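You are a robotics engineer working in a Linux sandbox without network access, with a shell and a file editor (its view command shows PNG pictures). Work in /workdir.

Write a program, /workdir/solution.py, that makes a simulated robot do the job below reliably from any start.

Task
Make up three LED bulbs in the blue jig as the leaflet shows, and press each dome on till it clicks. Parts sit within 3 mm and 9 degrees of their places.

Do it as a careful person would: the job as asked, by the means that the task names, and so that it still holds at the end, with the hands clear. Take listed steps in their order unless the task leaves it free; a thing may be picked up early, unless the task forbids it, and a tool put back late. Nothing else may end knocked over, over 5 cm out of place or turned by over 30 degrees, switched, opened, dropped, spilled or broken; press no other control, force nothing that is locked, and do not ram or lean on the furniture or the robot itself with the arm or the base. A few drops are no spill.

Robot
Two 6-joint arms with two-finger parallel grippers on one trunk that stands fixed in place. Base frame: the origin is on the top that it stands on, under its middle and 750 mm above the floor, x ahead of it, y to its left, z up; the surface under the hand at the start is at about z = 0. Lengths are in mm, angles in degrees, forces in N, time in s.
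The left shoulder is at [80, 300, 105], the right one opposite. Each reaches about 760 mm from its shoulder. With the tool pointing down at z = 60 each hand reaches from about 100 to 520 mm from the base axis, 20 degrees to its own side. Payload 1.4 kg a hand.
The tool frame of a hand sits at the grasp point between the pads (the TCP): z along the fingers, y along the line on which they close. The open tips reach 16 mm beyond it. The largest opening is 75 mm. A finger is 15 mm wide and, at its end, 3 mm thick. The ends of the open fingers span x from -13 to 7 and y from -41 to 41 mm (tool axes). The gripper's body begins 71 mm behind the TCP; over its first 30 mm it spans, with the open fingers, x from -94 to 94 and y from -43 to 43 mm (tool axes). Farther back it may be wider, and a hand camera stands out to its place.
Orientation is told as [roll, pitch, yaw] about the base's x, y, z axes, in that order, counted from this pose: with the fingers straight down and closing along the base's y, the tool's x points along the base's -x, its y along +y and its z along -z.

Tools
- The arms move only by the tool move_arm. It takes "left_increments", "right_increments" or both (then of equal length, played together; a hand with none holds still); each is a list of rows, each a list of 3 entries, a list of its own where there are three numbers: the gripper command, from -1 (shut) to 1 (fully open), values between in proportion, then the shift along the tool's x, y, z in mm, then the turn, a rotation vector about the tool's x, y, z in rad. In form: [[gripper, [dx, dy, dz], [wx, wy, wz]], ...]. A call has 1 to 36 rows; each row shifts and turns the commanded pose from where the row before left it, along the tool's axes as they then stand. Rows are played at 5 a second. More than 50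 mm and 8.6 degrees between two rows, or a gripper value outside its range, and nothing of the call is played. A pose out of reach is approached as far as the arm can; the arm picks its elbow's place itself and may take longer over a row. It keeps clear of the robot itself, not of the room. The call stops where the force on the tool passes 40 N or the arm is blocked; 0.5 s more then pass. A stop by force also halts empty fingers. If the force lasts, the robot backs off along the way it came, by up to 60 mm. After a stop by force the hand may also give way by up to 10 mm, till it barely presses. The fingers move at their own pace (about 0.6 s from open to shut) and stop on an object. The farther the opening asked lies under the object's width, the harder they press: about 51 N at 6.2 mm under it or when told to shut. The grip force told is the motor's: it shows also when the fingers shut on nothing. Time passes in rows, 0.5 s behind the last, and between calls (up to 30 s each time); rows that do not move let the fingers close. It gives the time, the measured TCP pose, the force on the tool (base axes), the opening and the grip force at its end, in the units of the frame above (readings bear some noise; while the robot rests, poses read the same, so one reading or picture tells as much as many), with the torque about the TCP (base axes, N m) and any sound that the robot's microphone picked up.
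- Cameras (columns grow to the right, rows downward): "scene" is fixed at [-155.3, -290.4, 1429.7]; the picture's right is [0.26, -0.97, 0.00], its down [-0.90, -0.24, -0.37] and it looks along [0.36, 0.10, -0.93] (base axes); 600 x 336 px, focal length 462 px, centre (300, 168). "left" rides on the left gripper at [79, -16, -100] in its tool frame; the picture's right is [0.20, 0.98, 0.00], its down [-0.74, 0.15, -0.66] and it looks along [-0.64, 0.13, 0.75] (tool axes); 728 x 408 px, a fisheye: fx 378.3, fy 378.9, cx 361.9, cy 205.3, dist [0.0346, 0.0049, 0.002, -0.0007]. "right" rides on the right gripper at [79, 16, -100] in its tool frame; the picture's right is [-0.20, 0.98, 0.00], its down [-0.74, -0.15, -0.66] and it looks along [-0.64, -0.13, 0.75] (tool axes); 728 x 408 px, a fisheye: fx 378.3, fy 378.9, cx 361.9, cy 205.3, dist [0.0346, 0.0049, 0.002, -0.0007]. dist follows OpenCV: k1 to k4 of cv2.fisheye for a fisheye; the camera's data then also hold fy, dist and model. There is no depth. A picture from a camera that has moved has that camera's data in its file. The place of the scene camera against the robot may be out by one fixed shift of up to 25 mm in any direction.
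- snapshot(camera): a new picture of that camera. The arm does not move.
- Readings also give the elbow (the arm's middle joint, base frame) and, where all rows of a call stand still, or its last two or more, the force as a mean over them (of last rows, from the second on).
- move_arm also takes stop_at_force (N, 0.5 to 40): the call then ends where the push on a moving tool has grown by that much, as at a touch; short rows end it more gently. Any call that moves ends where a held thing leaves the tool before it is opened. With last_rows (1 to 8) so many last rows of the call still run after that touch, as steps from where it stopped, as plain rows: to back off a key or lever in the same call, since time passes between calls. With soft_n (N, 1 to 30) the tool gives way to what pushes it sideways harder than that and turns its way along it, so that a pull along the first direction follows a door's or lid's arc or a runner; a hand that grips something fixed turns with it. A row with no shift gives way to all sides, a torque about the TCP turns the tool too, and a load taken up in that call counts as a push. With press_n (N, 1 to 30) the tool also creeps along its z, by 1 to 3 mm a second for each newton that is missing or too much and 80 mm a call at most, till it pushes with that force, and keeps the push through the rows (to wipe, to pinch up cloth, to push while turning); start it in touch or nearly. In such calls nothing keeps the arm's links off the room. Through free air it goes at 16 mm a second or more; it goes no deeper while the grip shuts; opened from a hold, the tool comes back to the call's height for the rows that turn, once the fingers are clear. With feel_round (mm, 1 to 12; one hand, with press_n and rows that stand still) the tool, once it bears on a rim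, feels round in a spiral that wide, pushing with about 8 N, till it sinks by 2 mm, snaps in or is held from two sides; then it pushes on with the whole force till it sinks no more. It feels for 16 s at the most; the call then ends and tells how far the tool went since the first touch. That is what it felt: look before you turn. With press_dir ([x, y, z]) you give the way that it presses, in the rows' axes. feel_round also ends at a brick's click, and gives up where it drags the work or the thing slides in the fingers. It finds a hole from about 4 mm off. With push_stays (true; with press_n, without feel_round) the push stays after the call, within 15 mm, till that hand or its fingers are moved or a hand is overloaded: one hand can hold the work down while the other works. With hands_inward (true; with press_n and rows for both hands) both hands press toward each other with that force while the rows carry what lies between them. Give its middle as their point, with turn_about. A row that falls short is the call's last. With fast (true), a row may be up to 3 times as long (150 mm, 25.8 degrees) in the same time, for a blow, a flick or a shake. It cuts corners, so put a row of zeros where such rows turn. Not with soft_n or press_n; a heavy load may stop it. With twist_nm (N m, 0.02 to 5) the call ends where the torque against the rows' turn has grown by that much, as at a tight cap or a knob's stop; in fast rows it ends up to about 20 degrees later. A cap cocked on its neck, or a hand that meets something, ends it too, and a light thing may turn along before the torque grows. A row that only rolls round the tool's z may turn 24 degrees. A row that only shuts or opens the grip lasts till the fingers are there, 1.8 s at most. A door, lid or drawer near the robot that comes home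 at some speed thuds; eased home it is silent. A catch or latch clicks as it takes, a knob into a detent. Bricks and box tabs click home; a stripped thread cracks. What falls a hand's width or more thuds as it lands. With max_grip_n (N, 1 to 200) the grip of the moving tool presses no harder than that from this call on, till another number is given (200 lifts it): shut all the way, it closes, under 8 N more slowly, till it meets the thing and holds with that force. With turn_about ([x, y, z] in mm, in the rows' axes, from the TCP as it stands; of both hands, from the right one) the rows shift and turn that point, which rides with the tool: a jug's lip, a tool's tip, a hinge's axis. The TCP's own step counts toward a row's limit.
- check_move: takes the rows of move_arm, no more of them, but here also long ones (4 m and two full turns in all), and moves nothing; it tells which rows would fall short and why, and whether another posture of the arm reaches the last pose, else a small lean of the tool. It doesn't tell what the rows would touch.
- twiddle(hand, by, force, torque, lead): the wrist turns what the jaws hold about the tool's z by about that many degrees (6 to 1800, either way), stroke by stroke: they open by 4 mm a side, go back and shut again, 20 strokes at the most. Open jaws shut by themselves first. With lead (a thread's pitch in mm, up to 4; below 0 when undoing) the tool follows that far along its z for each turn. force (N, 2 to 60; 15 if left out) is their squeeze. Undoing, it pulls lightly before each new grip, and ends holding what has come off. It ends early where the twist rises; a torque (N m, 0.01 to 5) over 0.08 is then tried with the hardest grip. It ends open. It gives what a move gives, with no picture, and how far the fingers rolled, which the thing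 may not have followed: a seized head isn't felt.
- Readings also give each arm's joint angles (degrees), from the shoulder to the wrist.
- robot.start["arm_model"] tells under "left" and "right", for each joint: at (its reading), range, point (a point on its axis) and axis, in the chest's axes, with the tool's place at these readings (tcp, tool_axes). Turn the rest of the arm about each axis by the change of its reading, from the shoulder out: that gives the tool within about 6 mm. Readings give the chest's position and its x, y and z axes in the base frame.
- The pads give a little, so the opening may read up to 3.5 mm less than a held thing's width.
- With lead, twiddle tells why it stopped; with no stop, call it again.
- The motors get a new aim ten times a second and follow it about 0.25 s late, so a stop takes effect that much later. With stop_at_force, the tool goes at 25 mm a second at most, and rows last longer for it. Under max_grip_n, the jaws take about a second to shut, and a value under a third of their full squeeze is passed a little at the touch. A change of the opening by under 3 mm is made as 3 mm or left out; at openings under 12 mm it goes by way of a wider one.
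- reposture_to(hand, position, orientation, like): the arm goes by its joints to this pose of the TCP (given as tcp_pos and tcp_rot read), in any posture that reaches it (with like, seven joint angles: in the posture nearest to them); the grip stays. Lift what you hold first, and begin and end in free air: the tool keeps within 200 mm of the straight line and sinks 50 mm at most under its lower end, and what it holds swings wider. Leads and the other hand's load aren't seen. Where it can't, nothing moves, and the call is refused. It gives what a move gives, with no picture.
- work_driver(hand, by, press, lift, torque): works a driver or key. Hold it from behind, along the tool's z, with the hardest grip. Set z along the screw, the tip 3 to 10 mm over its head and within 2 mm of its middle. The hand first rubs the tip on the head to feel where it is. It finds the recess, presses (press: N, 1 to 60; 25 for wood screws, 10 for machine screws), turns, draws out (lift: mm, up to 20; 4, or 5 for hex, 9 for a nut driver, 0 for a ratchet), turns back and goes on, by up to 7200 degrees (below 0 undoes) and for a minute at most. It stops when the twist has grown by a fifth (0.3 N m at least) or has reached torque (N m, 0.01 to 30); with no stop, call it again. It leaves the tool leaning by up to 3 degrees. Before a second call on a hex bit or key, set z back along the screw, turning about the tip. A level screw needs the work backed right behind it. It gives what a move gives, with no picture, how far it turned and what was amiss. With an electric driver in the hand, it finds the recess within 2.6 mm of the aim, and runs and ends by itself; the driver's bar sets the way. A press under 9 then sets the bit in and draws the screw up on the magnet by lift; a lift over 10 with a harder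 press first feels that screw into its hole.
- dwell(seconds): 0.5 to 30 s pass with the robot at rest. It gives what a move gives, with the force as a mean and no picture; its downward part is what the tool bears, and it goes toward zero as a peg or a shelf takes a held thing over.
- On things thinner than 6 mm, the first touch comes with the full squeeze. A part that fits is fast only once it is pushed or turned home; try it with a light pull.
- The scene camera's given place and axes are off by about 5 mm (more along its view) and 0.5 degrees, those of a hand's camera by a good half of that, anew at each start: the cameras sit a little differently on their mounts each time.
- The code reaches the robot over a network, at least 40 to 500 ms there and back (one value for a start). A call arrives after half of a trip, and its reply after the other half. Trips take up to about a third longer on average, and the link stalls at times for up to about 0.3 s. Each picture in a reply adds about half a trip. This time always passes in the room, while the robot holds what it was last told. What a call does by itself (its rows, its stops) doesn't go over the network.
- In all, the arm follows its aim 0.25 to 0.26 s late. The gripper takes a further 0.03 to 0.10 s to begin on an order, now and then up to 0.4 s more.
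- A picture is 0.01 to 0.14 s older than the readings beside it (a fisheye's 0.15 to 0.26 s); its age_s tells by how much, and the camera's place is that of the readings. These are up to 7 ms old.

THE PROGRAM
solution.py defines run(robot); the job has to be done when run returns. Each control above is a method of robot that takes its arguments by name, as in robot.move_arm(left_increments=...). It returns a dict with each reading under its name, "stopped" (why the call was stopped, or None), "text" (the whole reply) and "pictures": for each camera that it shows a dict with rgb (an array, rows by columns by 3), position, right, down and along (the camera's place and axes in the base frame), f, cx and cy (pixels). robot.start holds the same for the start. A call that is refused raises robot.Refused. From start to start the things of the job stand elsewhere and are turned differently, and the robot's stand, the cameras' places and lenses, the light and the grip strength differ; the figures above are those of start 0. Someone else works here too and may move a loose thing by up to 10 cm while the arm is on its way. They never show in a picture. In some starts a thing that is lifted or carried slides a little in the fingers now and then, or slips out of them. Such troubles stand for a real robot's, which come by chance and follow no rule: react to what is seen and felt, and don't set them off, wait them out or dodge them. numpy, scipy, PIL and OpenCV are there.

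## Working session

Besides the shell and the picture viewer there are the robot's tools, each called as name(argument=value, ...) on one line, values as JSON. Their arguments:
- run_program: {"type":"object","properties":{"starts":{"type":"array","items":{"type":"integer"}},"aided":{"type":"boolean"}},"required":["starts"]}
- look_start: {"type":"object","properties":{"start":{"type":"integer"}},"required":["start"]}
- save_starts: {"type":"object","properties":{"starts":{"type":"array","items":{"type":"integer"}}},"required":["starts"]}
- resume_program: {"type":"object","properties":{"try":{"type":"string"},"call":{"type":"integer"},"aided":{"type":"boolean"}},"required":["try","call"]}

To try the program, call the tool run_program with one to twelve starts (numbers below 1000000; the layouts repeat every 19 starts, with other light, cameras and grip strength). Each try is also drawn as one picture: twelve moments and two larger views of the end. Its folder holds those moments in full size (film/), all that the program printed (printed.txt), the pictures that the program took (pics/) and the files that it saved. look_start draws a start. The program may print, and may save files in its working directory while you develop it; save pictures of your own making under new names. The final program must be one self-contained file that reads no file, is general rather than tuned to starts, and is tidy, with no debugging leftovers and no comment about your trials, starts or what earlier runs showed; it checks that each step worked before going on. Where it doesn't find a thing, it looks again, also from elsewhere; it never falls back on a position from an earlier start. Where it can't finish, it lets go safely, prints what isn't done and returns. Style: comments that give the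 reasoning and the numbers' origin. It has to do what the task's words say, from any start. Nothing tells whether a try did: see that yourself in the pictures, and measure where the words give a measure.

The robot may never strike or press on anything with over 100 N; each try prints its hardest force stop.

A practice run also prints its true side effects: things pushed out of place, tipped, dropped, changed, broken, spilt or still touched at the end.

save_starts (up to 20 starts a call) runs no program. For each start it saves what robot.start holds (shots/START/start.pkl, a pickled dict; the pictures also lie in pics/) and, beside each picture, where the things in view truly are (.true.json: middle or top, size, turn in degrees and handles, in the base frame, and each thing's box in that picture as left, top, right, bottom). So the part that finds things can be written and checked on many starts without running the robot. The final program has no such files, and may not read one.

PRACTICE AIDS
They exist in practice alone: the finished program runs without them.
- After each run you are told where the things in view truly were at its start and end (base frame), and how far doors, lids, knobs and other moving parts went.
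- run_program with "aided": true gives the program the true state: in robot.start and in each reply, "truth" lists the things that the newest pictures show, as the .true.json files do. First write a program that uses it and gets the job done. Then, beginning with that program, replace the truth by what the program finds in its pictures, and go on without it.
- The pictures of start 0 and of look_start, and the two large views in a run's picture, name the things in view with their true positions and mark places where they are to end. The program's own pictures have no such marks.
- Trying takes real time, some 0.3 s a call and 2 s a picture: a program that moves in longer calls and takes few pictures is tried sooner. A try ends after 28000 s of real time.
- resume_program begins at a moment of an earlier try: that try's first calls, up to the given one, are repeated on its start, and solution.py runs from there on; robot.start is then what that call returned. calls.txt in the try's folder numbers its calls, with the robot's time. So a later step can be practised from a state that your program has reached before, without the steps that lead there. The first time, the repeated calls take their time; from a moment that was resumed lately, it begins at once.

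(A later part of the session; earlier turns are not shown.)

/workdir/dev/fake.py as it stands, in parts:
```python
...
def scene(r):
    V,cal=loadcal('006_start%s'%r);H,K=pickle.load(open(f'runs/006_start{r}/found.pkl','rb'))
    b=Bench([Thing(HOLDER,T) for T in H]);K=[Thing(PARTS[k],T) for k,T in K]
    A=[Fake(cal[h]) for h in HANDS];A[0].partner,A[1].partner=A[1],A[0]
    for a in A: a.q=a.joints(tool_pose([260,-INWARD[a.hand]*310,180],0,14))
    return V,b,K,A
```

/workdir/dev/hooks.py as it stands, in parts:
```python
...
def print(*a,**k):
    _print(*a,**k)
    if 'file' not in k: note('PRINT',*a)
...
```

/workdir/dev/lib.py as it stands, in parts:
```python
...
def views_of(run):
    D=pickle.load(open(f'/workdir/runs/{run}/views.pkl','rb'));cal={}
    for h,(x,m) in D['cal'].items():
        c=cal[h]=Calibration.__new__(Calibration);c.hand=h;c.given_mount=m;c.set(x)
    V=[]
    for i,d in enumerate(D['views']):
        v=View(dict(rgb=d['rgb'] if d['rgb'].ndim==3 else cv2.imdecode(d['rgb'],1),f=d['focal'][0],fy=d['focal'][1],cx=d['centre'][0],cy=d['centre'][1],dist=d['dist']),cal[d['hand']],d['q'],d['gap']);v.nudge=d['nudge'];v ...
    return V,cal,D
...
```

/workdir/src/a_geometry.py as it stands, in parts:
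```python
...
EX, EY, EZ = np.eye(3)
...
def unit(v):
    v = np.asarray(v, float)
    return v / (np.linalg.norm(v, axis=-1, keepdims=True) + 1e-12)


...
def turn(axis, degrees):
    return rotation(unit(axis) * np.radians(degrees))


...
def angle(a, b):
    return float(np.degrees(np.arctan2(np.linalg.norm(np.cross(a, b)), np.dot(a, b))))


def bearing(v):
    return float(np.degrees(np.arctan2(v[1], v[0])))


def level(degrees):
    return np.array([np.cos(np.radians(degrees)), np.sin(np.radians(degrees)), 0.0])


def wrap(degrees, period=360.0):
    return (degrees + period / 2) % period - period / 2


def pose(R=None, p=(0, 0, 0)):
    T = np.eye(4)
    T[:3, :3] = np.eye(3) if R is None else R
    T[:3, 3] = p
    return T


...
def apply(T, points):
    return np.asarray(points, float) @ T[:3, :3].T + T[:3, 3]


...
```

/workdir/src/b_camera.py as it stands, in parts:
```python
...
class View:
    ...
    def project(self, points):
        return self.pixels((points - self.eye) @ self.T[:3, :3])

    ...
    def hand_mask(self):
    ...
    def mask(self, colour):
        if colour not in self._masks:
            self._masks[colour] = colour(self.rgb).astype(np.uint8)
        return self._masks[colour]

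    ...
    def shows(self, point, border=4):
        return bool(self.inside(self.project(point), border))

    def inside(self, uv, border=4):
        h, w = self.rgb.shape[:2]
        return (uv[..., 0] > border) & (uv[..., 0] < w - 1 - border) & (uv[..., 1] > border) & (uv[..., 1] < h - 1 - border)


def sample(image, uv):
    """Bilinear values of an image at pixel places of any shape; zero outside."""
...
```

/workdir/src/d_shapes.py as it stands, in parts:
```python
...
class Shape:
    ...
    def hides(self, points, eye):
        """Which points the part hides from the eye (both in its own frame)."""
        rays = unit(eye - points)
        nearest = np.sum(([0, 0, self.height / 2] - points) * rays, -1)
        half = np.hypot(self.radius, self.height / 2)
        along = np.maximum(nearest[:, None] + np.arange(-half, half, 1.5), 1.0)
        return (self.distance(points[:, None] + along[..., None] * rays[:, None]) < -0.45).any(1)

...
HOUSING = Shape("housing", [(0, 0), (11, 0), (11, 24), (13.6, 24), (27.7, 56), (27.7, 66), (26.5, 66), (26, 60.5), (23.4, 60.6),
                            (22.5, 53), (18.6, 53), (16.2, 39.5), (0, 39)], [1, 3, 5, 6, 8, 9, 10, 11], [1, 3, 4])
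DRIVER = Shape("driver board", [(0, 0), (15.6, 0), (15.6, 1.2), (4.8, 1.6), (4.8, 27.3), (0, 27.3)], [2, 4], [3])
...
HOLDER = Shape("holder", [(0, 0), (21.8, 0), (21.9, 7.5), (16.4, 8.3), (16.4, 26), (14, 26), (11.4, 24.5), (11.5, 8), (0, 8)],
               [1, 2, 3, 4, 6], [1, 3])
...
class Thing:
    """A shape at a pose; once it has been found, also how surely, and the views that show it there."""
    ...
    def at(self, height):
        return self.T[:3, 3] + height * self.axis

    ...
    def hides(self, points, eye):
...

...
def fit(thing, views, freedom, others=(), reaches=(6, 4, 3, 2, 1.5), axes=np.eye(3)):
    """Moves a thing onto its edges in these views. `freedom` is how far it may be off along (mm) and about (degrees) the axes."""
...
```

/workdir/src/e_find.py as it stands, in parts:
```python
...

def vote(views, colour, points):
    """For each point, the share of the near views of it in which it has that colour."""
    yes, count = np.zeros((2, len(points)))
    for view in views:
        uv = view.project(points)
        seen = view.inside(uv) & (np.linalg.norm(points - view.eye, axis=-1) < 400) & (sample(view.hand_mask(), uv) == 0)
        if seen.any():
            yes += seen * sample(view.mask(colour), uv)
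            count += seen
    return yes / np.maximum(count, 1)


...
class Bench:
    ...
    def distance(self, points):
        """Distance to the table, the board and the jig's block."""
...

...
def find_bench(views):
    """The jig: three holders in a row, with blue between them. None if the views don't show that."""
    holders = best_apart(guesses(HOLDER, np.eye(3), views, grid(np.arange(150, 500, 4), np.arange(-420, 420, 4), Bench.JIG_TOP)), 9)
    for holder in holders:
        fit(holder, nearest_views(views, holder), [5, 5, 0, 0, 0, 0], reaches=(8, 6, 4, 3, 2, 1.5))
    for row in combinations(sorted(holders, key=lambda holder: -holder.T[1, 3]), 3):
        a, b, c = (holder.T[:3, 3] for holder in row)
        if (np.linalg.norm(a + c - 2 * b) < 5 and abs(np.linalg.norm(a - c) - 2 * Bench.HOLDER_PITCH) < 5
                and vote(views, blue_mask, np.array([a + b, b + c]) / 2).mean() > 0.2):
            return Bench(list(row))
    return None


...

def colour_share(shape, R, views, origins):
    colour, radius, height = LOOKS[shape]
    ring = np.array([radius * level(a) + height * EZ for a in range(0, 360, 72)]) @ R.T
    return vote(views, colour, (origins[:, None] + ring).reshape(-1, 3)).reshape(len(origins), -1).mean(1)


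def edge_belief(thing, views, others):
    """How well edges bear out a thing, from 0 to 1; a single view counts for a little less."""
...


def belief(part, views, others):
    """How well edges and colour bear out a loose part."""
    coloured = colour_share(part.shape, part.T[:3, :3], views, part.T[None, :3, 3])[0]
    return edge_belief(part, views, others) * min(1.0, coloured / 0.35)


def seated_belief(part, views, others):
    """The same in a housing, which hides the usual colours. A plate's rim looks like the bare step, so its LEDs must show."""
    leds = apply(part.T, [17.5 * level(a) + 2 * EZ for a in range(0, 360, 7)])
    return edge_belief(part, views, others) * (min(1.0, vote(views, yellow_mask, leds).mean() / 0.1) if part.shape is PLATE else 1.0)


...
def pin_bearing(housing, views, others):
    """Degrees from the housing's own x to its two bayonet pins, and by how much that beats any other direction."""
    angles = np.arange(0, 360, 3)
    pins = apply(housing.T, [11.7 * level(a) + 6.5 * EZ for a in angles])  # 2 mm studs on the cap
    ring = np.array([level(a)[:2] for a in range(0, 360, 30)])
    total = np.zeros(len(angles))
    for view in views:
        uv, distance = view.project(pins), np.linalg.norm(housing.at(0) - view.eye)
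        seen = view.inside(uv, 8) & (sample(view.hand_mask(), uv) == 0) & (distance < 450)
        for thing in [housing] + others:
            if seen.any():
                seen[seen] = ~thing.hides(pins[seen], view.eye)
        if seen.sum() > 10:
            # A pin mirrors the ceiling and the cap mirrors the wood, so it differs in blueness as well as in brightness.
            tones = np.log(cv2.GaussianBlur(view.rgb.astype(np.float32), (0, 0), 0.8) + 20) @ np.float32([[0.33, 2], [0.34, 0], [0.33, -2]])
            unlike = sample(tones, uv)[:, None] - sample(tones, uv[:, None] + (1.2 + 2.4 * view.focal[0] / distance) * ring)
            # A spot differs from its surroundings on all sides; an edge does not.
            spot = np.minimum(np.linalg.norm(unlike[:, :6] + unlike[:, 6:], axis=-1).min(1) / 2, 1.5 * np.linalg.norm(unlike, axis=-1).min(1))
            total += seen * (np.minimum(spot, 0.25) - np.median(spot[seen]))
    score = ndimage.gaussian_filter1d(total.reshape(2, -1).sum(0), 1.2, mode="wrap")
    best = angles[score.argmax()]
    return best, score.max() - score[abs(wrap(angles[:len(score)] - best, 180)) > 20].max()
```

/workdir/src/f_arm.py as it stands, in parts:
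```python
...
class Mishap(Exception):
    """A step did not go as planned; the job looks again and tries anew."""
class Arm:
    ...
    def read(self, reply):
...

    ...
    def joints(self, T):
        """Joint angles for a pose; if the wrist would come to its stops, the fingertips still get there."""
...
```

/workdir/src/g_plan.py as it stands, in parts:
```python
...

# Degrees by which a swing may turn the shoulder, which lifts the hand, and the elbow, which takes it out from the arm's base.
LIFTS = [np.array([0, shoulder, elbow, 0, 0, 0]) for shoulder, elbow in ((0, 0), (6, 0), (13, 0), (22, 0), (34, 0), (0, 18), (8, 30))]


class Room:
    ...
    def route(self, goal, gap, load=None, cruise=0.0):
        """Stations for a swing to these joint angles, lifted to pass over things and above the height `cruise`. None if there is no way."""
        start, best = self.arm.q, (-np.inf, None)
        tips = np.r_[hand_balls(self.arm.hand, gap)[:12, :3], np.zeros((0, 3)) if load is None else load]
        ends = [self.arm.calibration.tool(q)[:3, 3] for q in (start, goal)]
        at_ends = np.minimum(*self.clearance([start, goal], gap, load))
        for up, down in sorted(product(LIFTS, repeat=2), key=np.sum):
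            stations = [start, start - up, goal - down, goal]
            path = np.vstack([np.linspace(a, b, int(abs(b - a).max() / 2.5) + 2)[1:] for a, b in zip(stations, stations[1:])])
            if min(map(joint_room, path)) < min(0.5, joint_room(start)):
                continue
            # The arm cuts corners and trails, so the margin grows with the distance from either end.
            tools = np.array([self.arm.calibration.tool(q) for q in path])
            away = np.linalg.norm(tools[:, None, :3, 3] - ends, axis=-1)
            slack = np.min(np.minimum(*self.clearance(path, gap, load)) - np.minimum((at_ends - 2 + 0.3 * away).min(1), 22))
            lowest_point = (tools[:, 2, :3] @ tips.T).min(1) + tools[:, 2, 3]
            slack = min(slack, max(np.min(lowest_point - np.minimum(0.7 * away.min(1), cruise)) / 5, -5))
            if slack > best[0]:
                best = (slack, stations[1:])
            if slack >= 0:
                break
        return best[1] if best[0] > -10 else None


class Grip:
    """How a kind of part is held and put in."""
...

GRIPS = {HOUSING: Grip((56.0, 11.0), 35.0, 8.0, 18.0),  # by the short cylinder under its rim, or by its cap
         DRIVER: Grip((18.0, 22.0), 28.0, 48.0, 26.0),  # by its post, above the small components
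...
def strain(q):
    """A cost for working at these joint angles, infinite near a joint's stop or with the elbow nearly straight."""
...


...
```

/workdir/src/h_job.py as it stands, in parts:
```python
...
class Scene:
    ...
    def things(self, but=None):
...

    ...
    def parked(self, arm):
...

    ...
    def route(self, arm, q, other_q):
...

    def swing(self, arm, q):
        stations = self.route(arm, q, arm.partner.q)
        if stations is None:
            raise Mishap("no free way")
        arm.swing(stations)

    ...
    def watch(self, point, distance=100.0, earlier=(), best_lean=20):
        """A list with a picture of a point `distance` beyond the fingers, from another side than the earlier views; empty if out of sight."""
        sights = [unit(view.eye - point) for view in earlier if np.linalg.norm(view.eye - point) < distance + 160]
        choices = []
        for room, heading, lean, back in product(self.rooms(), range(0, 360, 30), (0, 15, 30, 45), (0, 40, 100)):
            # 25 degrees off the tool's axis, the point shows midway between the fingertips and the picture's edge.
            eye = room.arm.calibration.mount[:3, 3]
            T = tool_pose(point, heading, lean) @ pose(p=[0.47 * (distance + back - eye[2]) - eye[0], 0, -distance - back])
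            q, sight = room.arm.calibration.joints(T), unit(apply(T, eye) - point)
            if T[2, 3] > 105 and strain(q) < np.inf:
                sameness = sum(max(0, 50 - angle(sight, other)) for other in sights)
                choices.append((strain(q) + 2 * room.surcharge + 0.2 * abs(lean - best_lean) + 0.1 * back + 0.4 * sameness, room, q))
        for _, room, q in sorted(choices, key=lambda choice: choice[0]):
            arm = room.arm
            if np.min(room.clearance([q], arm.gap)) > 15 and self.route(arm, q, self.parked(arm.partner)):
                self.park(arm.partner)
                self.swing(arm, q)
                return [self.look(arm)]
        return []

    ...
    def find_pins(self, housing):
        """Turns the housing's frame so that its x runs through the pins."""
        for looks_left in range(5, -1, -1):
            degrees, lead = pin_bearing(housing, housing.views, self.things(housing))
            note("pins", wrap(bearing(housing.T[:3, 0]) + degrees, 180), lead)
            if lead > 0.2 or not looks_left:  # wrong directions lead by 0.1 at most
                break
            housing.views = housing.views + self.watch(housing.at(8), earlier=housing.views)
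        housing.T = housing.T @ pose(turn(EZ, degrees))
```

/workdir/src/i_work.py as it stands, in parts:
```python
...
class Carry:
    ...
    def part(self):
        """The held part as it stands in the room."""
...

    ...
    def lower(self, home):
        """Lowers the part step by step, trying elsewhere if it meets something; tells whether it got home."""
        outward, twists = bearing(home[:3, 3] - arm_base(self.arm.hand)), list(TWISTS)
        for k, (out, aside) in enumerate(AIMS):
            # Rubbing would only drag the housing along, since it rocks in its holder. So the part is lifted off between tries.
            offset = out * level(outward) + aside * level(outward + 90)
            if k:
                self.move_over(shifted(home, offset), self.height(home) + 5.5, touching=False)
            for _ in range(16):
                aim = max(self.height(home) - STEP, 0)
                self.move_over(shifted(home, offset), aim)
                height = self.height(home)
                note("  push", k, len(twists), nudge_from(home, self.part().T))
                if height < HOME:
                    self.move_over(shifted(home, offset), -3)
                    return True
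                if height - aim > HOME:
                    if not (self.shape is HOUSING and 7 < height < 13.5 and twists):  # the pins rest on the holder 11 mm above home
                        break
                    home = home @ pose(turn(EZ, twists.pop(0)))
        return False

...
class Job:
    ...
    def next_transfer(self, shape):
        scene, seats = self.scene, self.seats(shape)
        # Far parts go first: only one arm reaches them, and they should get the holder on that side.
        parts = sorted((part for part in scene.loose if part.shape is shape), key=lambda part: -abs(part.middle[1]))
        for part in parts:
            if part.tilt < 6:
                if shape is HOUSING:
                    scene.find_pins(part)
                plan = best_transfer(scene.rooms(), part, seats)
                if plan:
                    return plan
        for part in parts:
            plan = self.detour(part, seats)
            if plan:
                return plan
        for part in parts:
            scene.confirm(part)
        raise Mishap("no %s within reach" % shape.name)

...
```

```bash
cd /workdir && cat src/c_calibrate.py dev/hooks.py dev/off.py dev/brief.py dev/show.py
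```

```text
# -------------------------------------------------------- self-calibration
# The readings are off by some degrees at each joint. The board's grain is a plane of known height, so the
# right calibration is the one that makes all pictures of it agree. Merged into one map, the grain then tells
# where the camera is for every later picture.

GRAIN_STEP = 0.8  # mm per pixel of the top views, about what the cameras resolve from 250 mm
PATCH = 16        # half the side of a patch of grain, in those pixels
READING_NOISE = np.array([0.35] * 3 + [0.08] * 3)  # mm and degrees that no calibration explains


class Grain:
    """Fine contrast of the wood as seen from straight above, how well each spot is seen, and the corner in pixels."""

    def __init__(self, detail, weight, corner):
        self.detail, self.weight, self.corner = detail, weight, corner
        self.whole = cv2.blur((weight > 0).astype(np.float32), (2 * PATCH + 1,) * 2) > 0.95

    def places(self, pixels):
        xy = GRAIN_STEP * (self.corner + np.asarray(pixels, float).reshape(-1, 2))
        return np.c_[xy, np.full(len(xy), BOARD_TOP)]


def grain_of(view):
    size = 704
    ahead = view.eye + 170 * level(bearing(view.T[:3, 2]))
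    corner = np.round(ahead[:2] / GRAIN_STEP).astype(int) - size // 2
    coarse = np.arange(1.5, size, 4)
    grid = np.stack(np.broadcast_arrays(GRAIN_STEP * (corner[0] + coarse[None]), GRAIN_STEP * (corner[1] + coarse[:, None]), BOARD_TOP), -1)
    uv = cv2.resize(view.project(grid).astype(np.float32), (size, size))
    distance = cv2.resize(np.linalg.norm(grid - view.eye, axis=-1).astype(np.float32), (size, size))
    footprint = distance ** 2 / float(view.eye[2] - BOARD_TOP) / float(view.focal[0])  # mm of board per pixel
    wood = cv2.erode((wood_mask(view.rgb) & (view.hand_mask() == 0)).astype(np.uint8), np.ones((7, 7), np.uint8))
    mask = ((sample(wood, uv) > 0) & (footprint < 2.2) & view.inside(uv)).astype(np.float32)
    mask[:4] = mask[-4:] = mask[:, :4] = mask[:, -4:] = 0
    light = np.log(sample(cv2.GaussianBlur(view.rgb.astype(np.float32).mean(-1), (0, 0), 0.5), uv) + 5)
    # Shadows move with the arms; only the fine detail belongs to the wood.
    detail = (light - cv2.GaussianBlur(light * mask, (0, 0), 6) / (cv2.GaussianBlur(mask, (0, 0), 6) + 1e-3)) * mask
    return Grain(cv2.GaussianBlur(np.clip(detail, -0.14, 0.14), (0, 0), 0.8), mask / (0.5 + footprint) ** 3, corner)


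def merged_grain(views):
    grains = [grain_of(view) for view in views]
    corner = np.min([g.corner for g in grains], 0)
    width, height = np.max([g.corner + len(g.detail) for g in grains], 0) - corner
    detail, weight = np.zeros((2, height, width), np.float32)
    for g in grains:
        x, y = g.corner - corner
        area = np.s_[y:y + len(g.detail), x:x + len(g.detail)]
        detail[area] += g.detail * g.weight
        weight[area] += g.weight
    return Grain(detail / (weight + 1e-6), weight, corner)


def spot_matches(grains):
    """Like-looking spots in pairs of top views that may be tens of millimetres out."""
    sift, found = cv2.SIFT_create(nfeatures=900, contrastThreshold=0.01, edgeThreshold=14), []
    for g in grains:
        picture = np.clip(128 + 900 * g.detail, 0, 255).astype(np.uint8)
        spots = {k.pt: k.size for k in sift.detect(picture, cv2.erode((g.weight > 0).astype(np.uint8), np.ones((9, 9), np.uint8)))}
        spots, words = sift.compute(picture, [cv2.KeyPoint(x, y, max(size, 4.0), 0) for (x, y), size in spots.items()])
        found.append((g.places([k.pt for k in spots]), unit(np.sqrt(words))) if len(spots) > 9 else None)
    for i, j in zip(*np.triu_indices(len(grains), 1)):
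        if found[i] is None or found[j] is None:
            continue
        (a, words_a), (b, words_b) = found[i], found[j]
        unlike = 2 - 2 * words_a @ words_b.T + 9 * (np.linalg.norm(a[:, None] - b, axis=-1) > 100)
        order = np.argsort(unlike, 1)[:, :2]
        best, second = np.take_along_axis(unlike, order, 1).T
        keep = (best < 0.65 * second) & (best < 1)
        a, b = a[keep], b[order[keep, 0]]
        if len(a) >= 8:
            _, agree = cv2.estimateAffine2D(a[:, :2].copy(), b[:, :2].copy(), ransacReprojThreshold=3.0)
            if agree is not None and agree.sum() >= 8:
                agree = agree.ravel() > 0
                yield i, j, a[agree], b[agree], np.tile(np.eye(2), (agree.sum(), 1, 1))


def patch_spots(grain, count):
    spots = cv2.goodFeaturesToTrack(grain.detail, count, 0.02, 18, mask=grain.whole.astype(np.uint8), blockSize=15)
    return [] if spots is None else spots[:, 0].astype(int)


def patch_matches(grain, spots, other, reach):
    """Patches found again within `reach` pixels: both places, and a matrix that scales their misfit to its noise."""
    here, there, trust, edge = [], [], [], PATCH + reach
    for x, y in spots:
        u, v = (x, y) + grain.corner - other.corner
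        if min(x, y, u, v) < edge or u >= other.whole.shape[1] - edge or v >= len(other.whole) - edge or not other.whole[v, u]:
            continue
        score = cv2.matchTemplate(other.detail[v - edge:v + edge + 1, u - edge:u + edge + 1],
                                  grain.detail[y - PATCH:y + PATCH + 1, x - PATCH:x + PATCH + 1], cv2.TM_CCOEFF_NORMED)
        _, best, _, (m, n) = cv2.minMaxLoc(score)
        if best < 0.6 or min(m, n) == 0 or max(m, n) == 2 * reach:
            continue
        # The summit's curvature says how sure the match is: much less so along the grain than across it.
        s = score[n - 1:n + 2, m - 1:m + 2].astype(float)
        skew = (s[0, 2] + s[2, 0] - s[0, 0] - s[2, 2]) / 4
        curve = np.array([[2 * best - s[1, 0] - s[1, 2], skew], [skew, 2 * best - s[0, 1] - s[2, 1]]])
        if np.linalg.det(curve) > 1e-9:
            rest = np.linalg.solve(curve, [s[1, 2] - s[1, 0], s[2, 1] - s[0, 1]]) / 2
            if abs(rest).max() < 1.5:
                here.append([x, y])
                there.append(np.array([u + m, v + n]) - reach + rest)
                trust.append(5 * np.linalg.cholesky(curve / (1.05 - best)).T)
    return grain.places(here), other.places(there), np.reshape(trust, (-1, 2, 2))


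def ground_slopes(view, points):
    """How the places on the board that a view sees move when its camera is nudged."""
    arm = points - view.eye
    flatten = np.eye(3)[:2] - (arm[:, :2] / arm[:, 2:])[:, :, None] * EZ
    return np.concatenate([flatten, np.radians(np.cross(arm[:, None], flatten))], 2)


def normal_equations(misfit, slopes, trust, scale):
    """One Gauss-Newton step's terms with Cauchy weights, and the misfits in units of their noise."""
    r, J = np.einsum("nij,nj->ni", trust, misfit[:, :2]), trust @ slopes
    size = np.linalg.norm(r, axis=1)
    weighted = J / (scale ** 2 + size ** 2)[:, None, None]
    return np.einsum("nia,nib->ab", weighted, J), np.einsum("nia,ni->a", weighted, r), size


def adjust(views, calibrations, matches, scales):
    """Fits the calibrations and each view's nudge to the matches; returns how many good matches each view has."""
    matches = [(i, j, views[i].project(a), views[j].project(b), trust) for i, j, a, b, trust in matches if len(a) >= 3]
    count, size = len(views), len(Calibration.SPREAD)
    prior = np.r_[np.tile(READING_NOISE, count), np.tile(Calibration.SPREAD, 2)] ** -2.0
    for scale in scales:
        H, g, good = np.zeros((6 * count, 6 * count)), np.zeros(6 * count), np.zeros(count, int)
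        for i, j, uv_a, uv_b, trust in matches:
            a, b = views[i].on_plane(uv_a, BOARD_TOP), views[j].on_plane(uv_b, BOARD_TOP)
            # Slopes taken at the common place, or shrinking the whole scene would pass for a better fit.
            slopes = np.concatenate([ground_slopes(views[i], (a + b) / 2), -ground_slopes(views[j], (a + b) / 2)], 2)
            pair_H, pair_g, misfit = normal_equations(a - b, slopes, trust, scale)
            both = np.r_[6 * i:6 * i + 6, 6 * j:6 * j + 6]
            H[np.ix_(both, both)] += pair_H
            g[both] += pair_g
            good[[i, j]] += np.sum(misfit < 1.5)
        chain = np.eye(6 * count, len(prior))
        for h, calibration in enumerate(calibrations):
            values = calibration.values
            for k in range(size):
                calibration.set(values + 0.01 * np.eye(size)[k])
                for i, view in enumerate(views):
                    if view.calibration is calibration:
                        moved = nudged(calibration.tool(view.q) @ calibration.mount, view.nudge)
                        chain[6 * i:6 * i + 6, 6 * count + size * h + k] = nudge_from(view.T, moved) / 0.01
            calibration.set(values)
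        x = np.concatenate([view.nudge for view in views] + [c.values - c.EXPECTED for c in calibrations])
        x -= np.linalg.solve(chain.T @ H @ chain + np.diag(prior), chain.T @ g + prior * x)
        for calibration, values in zip(calibrations, x[6 * count:].reshape(2, -1)):
            calibration.set(values + calibration.EXPECTED)
        for view, nudge in zip(views, x[:6 * count].reshape(-1, 6)):
            view.nudge = nudge
            view.place()
    return good


def calibrate(views, calibrations):
    """Calibrates both arms on these pictures; returns how many good matches each picture has."""
    good = adjust(views, calibrations, spot_matches([grain_of(view) for view in views]), (20, 10, 5, 3, 2))
    for reach in (8, 4):
        grains = [grain_of(view) for view in views]
        spots = [patch_spots(grain, 90) for grain in grains]
        good = adjust(views, calibrations, [(i, j, *patch_matches(grains[i], spots[i], grains[j], reach))
                                            for i, j in zip(*np.triu_indices(len(views), 1))], (4, 2, 1))
    return good


def localise(view, board_grain):
    """Nudges a new view till its grain lies on the map; without enough grain it stays where the readings put it."""
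    prior = (3 * READING_NOISE) ** -2.0
    for reach in (8, 3):
        grain = grain_of(view)
        here, there, trust = patch_matches(grain, patch_spots(grain, 150), board_grain, reach)
        if len(here) < 8:
            return
        uv = view.project(here)
        for scale in (8, 4, 2, 1):
            H, g, _ = normal_equations(view.on_plane(uv, BOARD_TOP) - there, ground_slopes(view, there), trust, scale)
            view.nudge = view.nudge - np.linalg.solve(H + np.diag(prior), g + prior * view.nudge)
            view.place()



# ---- development hooks
import pickle,os,time,traceback
np.set_printoptions(precision=2,suppress=True,linewidth=200)
NOW=[0];VIEWS=[];LOG=[];CALLS=[0];OUT=open('log.txt','w');TRUTH=[None];JOB=[None];RESUME=None
def note(*a): print('[%d v%d]'%(CALLS[0],len(VIEWS)-1),*[round(float(x),2) if isinstance(x,(float,np.floating)) else x for x in a],file=OUT,flush=True)
_print=print
def print(*a,**k):
    _print(*a,**k)
    if 'file' not in k: note('PRINT',*a)
_look=Arm.look
def _l(self,*a,**k):
    v=_look(self,*a,**k);v.index=len(VIEWS);v.marks=[];v.truth=TRUTH[0];v.call=CALLS[0];VIEWS.append(v)
    for o in VIEWS[:-40]: o._steepness=o._edge_map=None
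    return v
Arm.look=_l
_fit=fit
def fit(thing,views,*a,**k):
    _fit(thing,views,*a,**k)
    if len(views)==1 and hasattr(views[0],'marks'): views[0].marks.append((thing.shape.name,thing.T.copy()))
class Counted:
    def __init__(s,r):
        s._r=r;s.start=r.start;s.Refused=r.Refused
        if len(r.start.get('pictures',{}))<3: s.start=dict(r.start,pictures=pickle.load(open('/workdir/shots/0/start.pkl','rb'))['pictures'])
    def __getattr__(s,n):
        f=getattr(s._r,n)
        def g(**k):
            CALLS[0]+=1;r=f(**k);s.last=r;NOW[0]=r.get('time');TRUTH[0]=r.get('truth')
            for key in r:
                if not key.startswith(('left_','right_','chest')) and 'joints allow' not in key and key not in('taken','time','stopped','text','pictures','truth'): note('KEY',key,r[key])
            if r.get('stopped'): note('STOPPED',r['stopped'])
            return r
        return g
def vdict(v): return dict(rgb=cv2.imencode('.png',v.rgb)[1],hand=v.hand,q=v.q,gap=v.gap,nudge=v.nudge,T=v.T,focal=v.focal,centre=v.centre,dist=v.dist,marks=v.marks,truth=v.truth,call=v.call)
STATES={}
def dump():
    pickle.dump(dict(views=[vdict(v) for v in VIEWS],cal={v.hand:(v.calibration.values,v.calibration.given_mount) for v in VIEWS},states=STATES,log=LOG),open('views.pkl','wb'))
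SHAPES={s.name:s for s in (*PARTS,HOLDER,CUP,PEDESTAL)}
def checkpoint(job):
    sc=job.scene
    if sc.bench is None: return
    th=lambda t:None if t is None else dict(t.__dict__,shape=t.shape.name,views=[v.index for v in t.views])
    if 'grain' not in STATES: STATES['grain']=(sc.grain.detail,sc.grain.weight,sc.grain.corner)
    STATES[CALLS[0]]=pickle.dumps(dict(vain={k.name:v for k,v in job.vain_searches.items()},n=len(VIEWS),holders=[th(t) for t in sc.bench.holders],loose=[th(t) for t in sc.loose],bulbs=[[th(t) for t in b] for b in sc.bulbs],views=[v.index for v in sc.views],
        rest={k:v for k,v in sc.__dict__.items() if k not in('arms','loose','bulbs','views','grain','bench')},
        arms=[dict({k:v for k,v in a.__dict__.items() if k not in('robot','partner','calibration','held','reply')},held=th(a.held)) for a in sc.arms]))
    note('CHECKPOINT',CALLS[0],'cpu %.0f'%time.process_time(),'sim',NOW[0])
def load_state(job,run,call):
    D=pickle.load(open('/workdir/runs/%s/views.pkl'%run,'rb'));S=pickle.loads(D['states'][call]);sc=job.scene;cal={}
    for a in sc.arms:
        v,a.calibration.given_mount=D['cal'][a.hand];a.calibration.set(v);cal[a.hand]=a.calibration
    for i,d in enumerate(D['views'][:S['n']]):
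        v=View(dict(rgb=cv2.imdecode(d['rgb'],1),f=d['focal'][0],fy=d['focal'][1],cx=d['centre'][0],cy=d['centre'][1],dist=d['dist']),cal[d['hand']],d['q'],d['gap']);v.nudge=d['nudge'];v.place();v.index=i;v.marks=d['marks'];v.truth=d['truth'];v.call=d['call'];VIEWS.append(v)
    def th(d):
        if d is None: return None
        t=Thing(SHAPES[d['shape']],d['T']);t.__dict__.update({k:v for k,v in d.items() if k!='shape'});t.views=[VIEWS[i] for i in t.views];return t
    CALLS[0]=call;sc.grain=Grain(*D['states']['grain']);sc.bench=Bench([th(t) for t in S['holders']]);sc.loose=[th(t) for t in S['loose']];sc.bulbs=[[h]+[th(t) for t in b if t['shape']!='holder'] for h,b in zip(sc.bench.holders,S['bulbs'])]
    sc.views=[VIEWS[i] for i in S['views']];sc.__dict__.update(S['rest'])
    for a,d in zip(sc.arms,S['arms']): d['held']=th(d['held']);a.__dict__.update(d)
    job.vain_searches.update({SHAPES[k]:v for k,v in S.get('vain',{}).items()})
def rd(a): r=a.reply;return np.array(r[a.hand+'_contact_force'])
def run(robot):
    job=Job(Counted(robot))
    if RESUME: load_state(job,*RESUME)
    try: job.work()
    except Exception:
        note('CRASH',traceback.format_exc());raise
    finally: dump()
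"""offline job from a checkpoint: job=load('025_start0',349)"""
exec(open('/workdir/dev/lib.py').read())
import os,re;os.chdir('/tmp')
exec(open("/workdir/dev/hooks.py").read());print=_print;note=lambda *a:_print(*a)
class NoRobot:
    Refused=Exception
    def __init__(s,n): s.start=pickle.load(open('/workdir/shots/%d/start.pkl'%(n%19),'rb'))
def load(run,call):
    job=Job(NoRobot(int(run.split('start')[1])));VIEWS.clear();load_state(job,run,call);return job
"""brief.py RUN [from_call [to_call]]: compact log"""
import re,sys
lo,hi=[int(a) for a in sys.argv[2:4]]+[0,10**6][len(sys.argv[2:4]):]
line=[]
def flush():
    if line: print('   ',' '.join(line));line.clear()
sq=lambda s:re.sub(r'\s+',' ',s).replace('[ ','[').replace(' ]',']')
for l in open('/workdir/runs/%s/log.txt'%sys.argv[1]):
    m=re.match(r'\[(\d+) v(-?\d+)\]',l)
    if m and not lo<=int(m.group(1))<=hi: continue
    if '  push' in l:
        k=re.search(r'push (\d) (\d) \[(.*)\]',l);v=[float(x) for x in k.group(3).split()];line.append('%s%s(%.1f,%.1f,%.1f)'%(k.group(1),'t'*(7-int(k.group(2))>0),*v[:3]))
    elif '  press' in l: line.append('p'+l.split()[3])
    elif ' held ' in l: k=re.findall(r'\[(.*?)\]',l);v=[float(x) for x in k[1].split()];b=[float(x) for x in k[2].split()];line.append('v%s h(%.1f,%.1f,%.1f,%.0f°|%.2f,%.2f)'%(m.group(2),*v[:3],v[4],b[0]-.14,max(b[1:])))
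    elif ' nest ' in l: line.append('n'+sq(l.split('nest')[1]).strip())
    elif ' gap ' in l: line.append('gap'+l.split()[3])
    elif '] take ' in l: line.append('v%s take%s'%(m.group(2),sq(l[l.rindex('['):]).strip()))
    elif ' inspect ' in l: line.append('v%s insp '%m.group(2)+' '.join(l.split()[-3:]))
    elif 'heard snap' in l: line.append('SNAP')
    elif 'reach [' in l or 'CHECKPOINT' in l or 'calibrated' in l: pass
    else: flush();print(sq(l)[:330])
flush()
"""show.py run i j k ... : views with the fitted things drawn (c = crop round the last fit)"""
exec(open('/workdir/dev/lib.py').read())
SH={s.name:s for s in (*PARTS,HOLDER,CUP,PEDESTAL)}
run=sorted(glob.glob('/workdir/runs/%s*'%sys.argv[1]))[0].split('/')[-1];V,cal,D=views_of(run);ims=[];crop='c' in sys.argv;raw='r' in sys.argv
for i in [int(a) for a in sys.argv[2:] if a.lstrip('-').isdigit()]:
    v=V[i];M=D['views'][i].get('marks',[]);last={n:Thing(SH[n],T) for n,T in M}
    marks=[] if raw else [(Trace(t,v,[o for o in last.values() if o is not t]).uv,c) for t,c in zip(last.values(),[(255,0,0),(0,0,255),(0,200,0),(255,0,255)]*9)]
    if crop and last:
        t=list(last.values())[0];ims.append(zoom(v,v.project(t.middle),1.7*max(np.hypot(t.shape.radius,t.shape.height/2),28)*378/np.linalg.norm(t.middle-v.eye),330,marks,i))
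    else: ims.append(zoom(v,size=500,marks=marks,label=i))
tile(ims,3 if crop else 2)
```

```bash
cd /workdir && python3 - <<'EOF'
import re
def sub(f,a,b):
    s=open(f).read();assert s.count(a)==1,(f,a,s.count(a));open(f,'w').write(s.replace(a,b))
H='src/h_job.py';G='src/g_plan.py';E='src/e_find.py';I='src/i_work.py'
# watch
sub(H,'''        sights = [unit(view.eye - point) for view in earlier if np.linalg.norm(view.eye - point) < distance + 160]
        choices = []
''','''        sides = [view.eye - point for view in earlier if view.shows(point)]
        others, choices = [thing for thing in self.things() if thing.distance(point) > 2], []
''')
sub(H,'''            q, sight = room.arm.calibration.joints(T), unit(apply(T, eye) - point)
            if T[2, 3] > 105 and strain(q) < np.inf:
                sameness = sum(max(0, 50 - angle(sight, other)) for other in sights)
                choices.append((strain(q) + 2 * room.surcharge + 0.2 * abs(lean - best_lean) + 0.1 * back + 0.4 * sameness, room, q))
''','''            q, eye = room.arm.calibration.joints(T), apply(T, eye)
            if T[2, 3] > 105 and strain(q) < np.inf:
                # The nearer an earlier view was, the less a second one from its side would add.
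                sameness = max([(70 - abs(wrap(bearing(eye - point) - bearing(side)))) * 70 / np.linalg.norm(side) for side in sides] + [0])
                hidden = any(thing.hides(point[None], eye)[0] for thing in others)
                cost = strain(q) + 2 * room.surcharge + 0.2 * abs(lean - best_lean) + 0.1 * back + sameness + 15 * hidden
                choices.append((cost + 30 * any(np.linalg.norm(point + side - eye) < 30 for side in sides), room, q))
''')
sub(H,'''and self.route(arm, q, self.parked(arm.partner)):''','''and self.route(arm, q, self.parked(arm.partner))[0] > -10:''')
sub(H,'''        stations = self.route(arm, q, arm.partner.q)
        if stations is None:
''','''        spare, stations = self.route(arm, q, arm.partner.q)
        if spare < -ROUTE_MARGIN:
''')
sub(H,'''        """Turns the housing's frame so that its x runs through the pins."""
        for looks_left in range(5, -1, -1):
''','''        """Turns the housing's frame so that its x runs through the pins; tells whether they were seen."""
        for looks_left in range(4, -1, -1):
''')
sub(H,'''            if lead > 0.2 or not looks_left:  # wrong directions lead by 0.1 at most
                break
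            housing.views = housing.views + self.watch(housing.at(8), earlier=housing.views)
        housing.T = housing.T @ pose(turn(EZ, degrees))
''','''            if lead > 0.2 or not looks_left:
                break
            housing.views = housing.views + self.watch(housing.at(5), 100.0, housing.views, 30)
        housing.T = housing.T @ pose(turn(EZ, degrees))
        return lead > 0.12  # wrong directions lead by 0.1 at most
''')
sub(I,'''            if part.tilt < 6:
                if shape is HOUSING:
                    scene.find_pins(part)
                plan''','''            if part.tilt < 6 and (shape is not HOUSING or scene.find_pins(part)):
                plan''')
sub(I,'''                    if not (self.shape is HOUSING and 7 < height < 13.5 and twists):  # the pins rest on the holder 11 mm above home
                        break
''','''                    if not (self.shape is HOUSING and 7 < height < 13.5):  # the pins rest on the holder 11 mm above home
                        break
                    if not twists:
                        raise Mishap("the pins did not find the slots")
''')
# routes
sub(G,'''# Degrees by which a swing may turn the shoulder, which lifts the hand, and the elbow, which takes it out from the arm's base.
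LIFTS = [np.array([0, shoulder, elbow, 0, 0, 0]) for shoulder, elbow in ((0, 0), (6, 0), (13, 0), (22, 0), (34, 0), (0, 18), (8, 30))]
''','''# Degrees by which a swing may turn the shoulder, which lifts the hand, the elbow, which takes it out from the arm's base,
# and the base, which takes it in from the wall.
LIFTS = [np.array([*turns, 0, 0, 0]) for turns in ((0, 0, 0), (0, -6, 0), (0, -13, 0), (0, -22, 0), (0, -34, 0), (0, 0, -18),
                                                   (0, -8, -30), (15, -10, 0), (30, -16, 0))]
ROUTE_MARGIN = 22.0  # mm that a swing should keep from everything
''')
sub(G,'''        """Stations for a swing to these joint angles, lifted to pass over things and above the height `cruise`. None if there is no way."""
''','''        """A swing to these joint angles, over things and above the height `cruise`: the mm that it has to spare, and its stations."""
''')
sub(G,'''sorted(product(LIFTS, repeat=2), key=np.sum):
            stations = [start, start - up, goal - down, goal]''','''sorted(product(LIFTS, repeat=2), key=lambda pair: np.abs(pair).sum()):
            stations = [start, start + up, goal + down, goal]''')
sub(G,'''0.3 * away).min(1), 22))''','''0.3 * away).min(1), ROUTE_MARGIN))''')
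sub(G,'''        return best[1] if best[0] > -10 else None''','''        return best''')
sub(G,'''Grip((56.0, 11.0)''','''Grip((56.0, 15.0)''')
# colour
sub(E,'''def vote(views, colour, points):
    """For each point, the share of the near views of it in which it has that colour."""
    yes, count = np.zeros((2, len(points)))
    for view in views:
        uv = view.project(points)
        seen = view.inside(uv) & (np.linalg.norm(points - view.eye, axis=-1) < 400) & (sample(view.hand_mask(), uv) == 0)
        if seen.any():
            yes += seen * sample(view.mask(colour), uv)
            count += seen
    return yes / np.maximum(count, 1)
''','''def vote(views, colour, points, others=()):
    """For each set of points: the share of their sightings from near by in which they have that colour."""
    yes, count = np.zeros((2, *points.shape[:-1]))
    for view in views:
        uv = view.project(points)
        seen = view.inside(uv) & (np.linalg.norm(points - view.eye, axis=-1) < 400) & (sample(view.hand_mask(), uv) == 0)
        for other in others:
            seen[seen] = ~other.hides(points[seen], view.eye)
        if seen.any():
            yes += seen * sample(view.mask(colour), uv)
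            count += seen
    return yes.sum(-1) / np.maximum(count.sum(-1), 0.6 * points.shape[-2])
''')
sub(E,'''np.array([a + b, b + c]) / 2).mean() > 0.2''','''np.array([a + b, b + c]) / 2) > 0.2''')
sub(E,'''def colour_share(shape, R, views, origins):''','''def colour_share(shape, R, views, origins, others=()):''')
sub(E,'''    return vote(views, colour, (origins[:, None] + ring).reshape(-1, 3)).reshape(len(origins), -1).mean(1)''','''    return vote(views, colour, origins[..., None, :] + ring, others)''')
sub(E,'''views, part.T[None, :3, 3])[0]''','''views, part.T[:3, 3], others)''')
sub(E,'''vote(views, yellow_mask, leds).mean() / 0.1''','''vote(views, yellow_mask, leds) / 0.1''')
EOF
cat dev/lib.py; cat dev/t18.py; dev/build.sh dev; grep -h "inspect" runs/03[01]*/log.txt runs/028*/log.txt | awk '{print $4,$(NF-2),$(NF-1),$NF}' | sort | awk '{printf "%s | ", $0} END {print ""}'
```

```text
import glob,pickle,sys,time
for _f in sorted(glob.glob('/workdir/src/*.py')): exec(compile(open(_f).read(),_f,'exec'))
note=lambda *a:print(*a);checkpoint=lambda j:None
np.set_printoptions(precision=2,suppress=True,linewidth=200)
PLAY=np.array([.15,.02,.03,.04,.04,.04])
def load(path,names=None):
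    import re,os
    L=pickle.load(open(path,'rb'));st=pickle.load(open('/workdir/shots/%d/start.pkl'%int(re.search(r'start(\d+)',path).group(1)),'rb'))
    cal={h:Calibration(h,st) for h in HANDS};V=[];prev={}
    for e in L:
        h=e['cam'];q=(joints_for(h,read_pose(e['read'],h))+joints_for(h,camera_pose(e['pic'])@inverse(cal[h].given_mount)))/2
        q0,p0=prev.get(h,(q,0));p=np.clip(p0-(q-q0),-PLAY,PLAY);prev[h]=(q,p)
        if names and e['name'] not in names: continue
        v=View(e['pic'],cal[h],q+p,e['read'][h+'_finger_gap']);v.name=e['name'];v.truth=e['truth'];V.append(v)
    return V,cal
def loadcal(run,names=None):
    V,cal=load(f'/workdir/runs/{run}/log.pkl');c,N=pickle.load(open(f'/workdir/runs/{run}/cal.pkl','rb'))
    for h in HANDS: cal[h].set(c[h])
    for v,n in zip(V,N): v.nudge=n;v.place()
    return [v for v in V if not names or v.name in names],cal
def alltruth(V):
    out={}
    for v in V:
        for t in v.truth or []: out[(t['name'],tuple(t['centre']))]=t
    return list(out.values())
def mosaic(V,z=12,f=lambda v:v.rgb,res=1.):
    xs,ys=np.meshgrid(np.arange(600,100,-res),np.arange(560,-720,-res),indexing='ij');G=np.stack([xs,ys,0*xs+z],-1);S=[]
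    for v in V:
        uv=v.project(G);im=sample(f(v).astype(np.float32),uv);ok=v.inside(uv)&(np.linalg.norm(G-v.eye,axis=-1)<400)&(sample(v.rgb,uv).max(-1)>70);im[~ok]=np.nan;S.append(im)
    import warnings;warnings.simplefilter('ignore')
    return np.nan_to_num(np.nanmedian(S,0)).astype(np.uint8)
def views_of(run):
    D=pickle.load(open(f'/workdir/runs/{run}/views.pkl','rb'));cal={}
    for h,(x,m) in D['cal'].items():
        c=cal[h]=Calibration.__new__(Calibration);c.hand=h;c.given_mount=m;c.set(x)
    V=[]
    for i,d in enumerate(D['views']):
        v=View(dict(rgb=d['rgb'] if d['rgb'].ndim==3 else cv2.imdecode(d['rgb'],1),f=d['focal'][0],fy=d['focal'][1],cx=d['centre'][0],cy=d['centre'][1],dist=d['dist']),cal[d['hand']],d['q'],d['gap']);v.nudge=d['nudge'];v.place();v.truth=d.get('truth');v.call=d.get('call');v.index=i;V.append(v)
    return V,cal,D
def tile(ims,cols,out='/workdir/v/a.png'):
    H=max(i.shape[0] for i in ims);W=max(i.shape[1] for i in ims)
    ims=[cv2.copyMakeBorder(i,0,H-i.shape[0],0,W-i.shape[1],0) for i in ims]
    while len(ims)%cols: ims.append(ims[0]*0)
    cv2.imwrite(out,np.vstack([np.hstack(ims[i:i+cols]) for i in range(0,len(ims),cols)])[:,:,::-1])
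def zoom(v,c=None,half=None,size=400,marks=(),label='',gamma=True):
    """crop round pixel c, turned upright; marks: list of (uv array, colour)"""
    if c is None: k=size/728;M=np.array([[-k,0,727*k],[0,-k,407*k]]);sz=(size,int(408*k))
    else: k=size/(2*half);M=np.array([[-k,0,size/2+k*c[0]],[0,-k,size/2+k*c[1]]]);sz=(size,size)
    im=cv2.warpAffine(v.rgb if k>=1 else cv2.GaussianBlur(v.rgb,(0,0),.4/k),M,sz,flags=cv2.INTER_CUBIC)
    if gamma: g=np.log(0.5)/np.log(max(np.mean(im[im>0]) if im.any() else 99,5)/255);im=(255*(im/255.)**min(g,1)).astype(np.uint8)
    for uv,col in marks:
        for p in np.reshape(uv,(-1,2))@M[:,:2].T+M[:,2]:
            if np.isfinite(p).all() and abs(p).max()<5000: cv2.circle(im,tuple(np.round(p*16).astype(int).tolist()),14,col,-1,cv2.LINE_AA,4)
    cv2.putText(im,str(label),(4,16),0,.5,(255,0,0),1,cv2.LINE_AA);return im
"""survey search on all saved surveys"""
exec(open('/workdir/dev/lib.py').read())
KEY={'housing':HOUSING,'driver':DRIVER,'plate':PLATE,'dome':DOME}
def get(run):
    if run.startswith('006'): return loadcal(run,['survey'])[0]
    V,cal,D=views_of(run)
    for v,d in zip(V,D['views']): v.truth=d['truth']
    return V[:25]
for run in sys.argv[1:]:
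    V=get(run);t0=time.time();bench=find_bench(V);known=bench.stands+bench.holders;found=[]
    for fallen,shape in product((False,True),PARTS):
        f=search(shape,V,bench,bench.places(),known+found,fallen);have=sum(p.shape is shape for p in found)
        for k,p in enumerate(f): p.extra=k+have>=3
        found+=f
    T=[(next(s for k,s in KEY.items() if k in t['name']),np.array(t['centre']),t.get('tilt')) for t in alltruth(V) if any(k in t['name'] for k in KEY) and 'centre' in t]
    out=[]
    for p in found:
        d=min([np.linalg.norm(c-p.middle) for s,c,_ in T if s is p.shape]);out.append('%s%s t%d %.2f%s'%(p.shape.name[:2],'+' if p.extra else '',p.tilt,p.sure,' FALSE%s'%p.middle.round() if d>30 else ''))
    miss=[(s.name,c,t) for s,c,t in T if min([np.linalg.norm(c-p.middle) for p in found if p.shape is s]+[99])>30]
    print(run,'%.0fs'%(time.time()-t0),' | '.join(out),'\n   MISSED',miss,flush=True)
1865 solution.py
dome 0.64 0.43 0.52 | dome 0.66 1.46 0.16 | dome 0.68 0.62 1.33 | dome 0.72 1.07 0.24 | dome 0.72 1.84 2.38 | dome 0.73 1.09 1.55 | dome 0.73 1.17 1.21 | dome 0.74 0.4 0.19 | dome 0.74 1.16 1.51 | dome 0.74 1.23 0.31 | dome 0.75 0.92 2.45 | dome 0.76 0.81 1.75 | dome 0.77 1.68 0.81 | dome 0.78 0.65 1.51 | dome 0.8 1.21 0.17 | dome 0.82 0.5 0.4 | driver 0.45 1.65 1.22 | driver 0.5 1.3 3.87 | driver 0.51 0.66 2.1 | driver 0.55 1.59 0.13 | driver 0.59 0.14 0.39 | driver 0.64 0.39 0.38 | driver 0.64 0.77 0.92 | driver 0.65 0.68 0.27 | driver 0.65 1.08 0.29 | driver 0.66 0.71 0.46 | driver 0.66 0.76 0.17 | driver 0.69 0.69 0.73 | driver 0.69 0.8 0.53 | driver 0.71 0.44 0.49 | driver 0.74 0.7 0.23 | housing 0.61 0.49 0.34 | housing 0.7 0.39 0.17 | housing 0.71 0.96 0.4 | housing 0.72 0.72 0.49 | housing 0.72 1.2 0.31 | housing 0.74 0.9 0.18 | housing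 0.76 1.09 0.19 | housing 0.77 1.55 0.13 | housing 0.79 0.6 0.53 | housing 0.79 0.93 0.34 | housing 0.81 0.86 0.35 | housing 0.82 0.25 0.87 | housing 0.83 0.86 0.14 | housing 0.83 1.07 0.35 | housing 0.83 1.09 0.2 | lamp 0.56 0.65 0.84 | lamp 0.56 1.15 2.45 | lamp 0.57 0.84 2.42 | lamp 0.58 0.59 0.69 | lamp 0.59 1.67 0.42 | lamp 0.59 2.39 0.15 | lamp 0.62 0.7 0.58 | lamp 0.62 0.78 0.64 | lamp 0.63 0.64 1.01 | lamp 0.64 2.37 0.13 | lamp 0.65 0.44 0.67 | lamp 0.65 1.85 0.16 | lamp 0.66 2.61 0.5 | lamp 0.67 1.43 1.23 | lamp 0.68 1.95 0.49 | lamp 0.68 3.38 0.65 | lamp 0.76 2.43 0.25 | lamp 0.76 3.38 0.46 | 
```

```bash
cd /workdir && ls runs | tr '\n' ' '; cat > dev/t30.py <<'EOF'
exec(open('/workdir/dev/lib.py').read())
import re
for run in sys.argv[1:]:
    V,cal,D=views_of(run);log=open(f'/workdir/runs/{run}/log.txt').read()
    S=pickle.loads(D['states'][max(k for k in D['states'] if k!='grain')])
    H=[(Thing(HOLDER,b[0]['T']),Thing(HOUSING,b[1]['T'])) for b in S['bulbs'] if len(b)>1]
    out=[]
    for m in re.finditer(r'v(\d+)\] inspect (housing|driver)',log):
        v=V[int(m.group(1))];T=D['views'][v.index]['marks'][-1][1]
        ho,hs=min(H,key=lambda h:np.linalg.norm(h[0].T[:2,3]-T[:2,3]))
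        best=0
        for share in (0,.3,.6,1):
            p=Thing(DRIVER,pose(p=ho.at(48+share*26)));fit(p,[v],[1.5,1.5,2,3,3,0],[ho,hs]);best=max(best,edge_belief(p,[v],[ho,hs])-.05*(share>0))
        p=Thing(DRIVER,pose(p=ho.at(48)));ring=apply(p.T,[r*level(a)+1.4*EZ for a in range(0,360,15) for r in (9,13.5)])
        out.append('%s %.2f g%.2f'%(m.group(2)[0],best,vote([v],green_mask,ring,[hs,p])))
    print(run,' | '.join(out),flush=True)
EOF
python3 dev/t30.py 028_start19 028_start1 031_start21 031_start24 031_start27
```

```text
002_start1 003_start0 004_start0 005_start0 006_start1 006_start13 006_start16 006_start17 006_start2 006_start5 006_start6 006_start8 007_start0 008_start0 009_start0 010_start0 011_start0 012_start0 013_start0 014_start0 015_start0 016_start0 017_start0 018_start0 019_start0 020_start0 021_start0 022_start0 023_start0 024_start0 025_start0 026_start0 027_start0 028_start1 028_start19 029_start19 030_start19 031_start21 031_start24 031_start25 031_start27 028_start19 h 0.17 g0.00 | h 0.22 g0.00 | h 0.12 g0.00 | d 0.66 g0.28 | d 0.63 g0.35 | d 0.51 g0.07
028_start1 h 0.26 g0.00 | h 0.20 g0.00 | h 0.15 g0.00 | d 0.69 g0.45 | d 0.56 g0.24 | d 0.61 g0.60
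031_start21 h 0.24 g0.00 | h 0.21 g0.00 | h 0.13 g0.00 | d 0.70 g0.38 | d 0.65 g0.64 | d 0.67 g0.38
031_start24 h 0.22 g0.00 | h 0.21 g0.00 | h 0.24 g0.00 | d 0.72 g0.55 | d 0.48 g0.03 | d 0.64 g0.45
031_start27 h 0.20 g0.00 | h 0.18 g0.00 | h 0.21 g0.00 | d 0.68 g0.42 | d 0.72 g0.38 | d 0.51 g0.03
```

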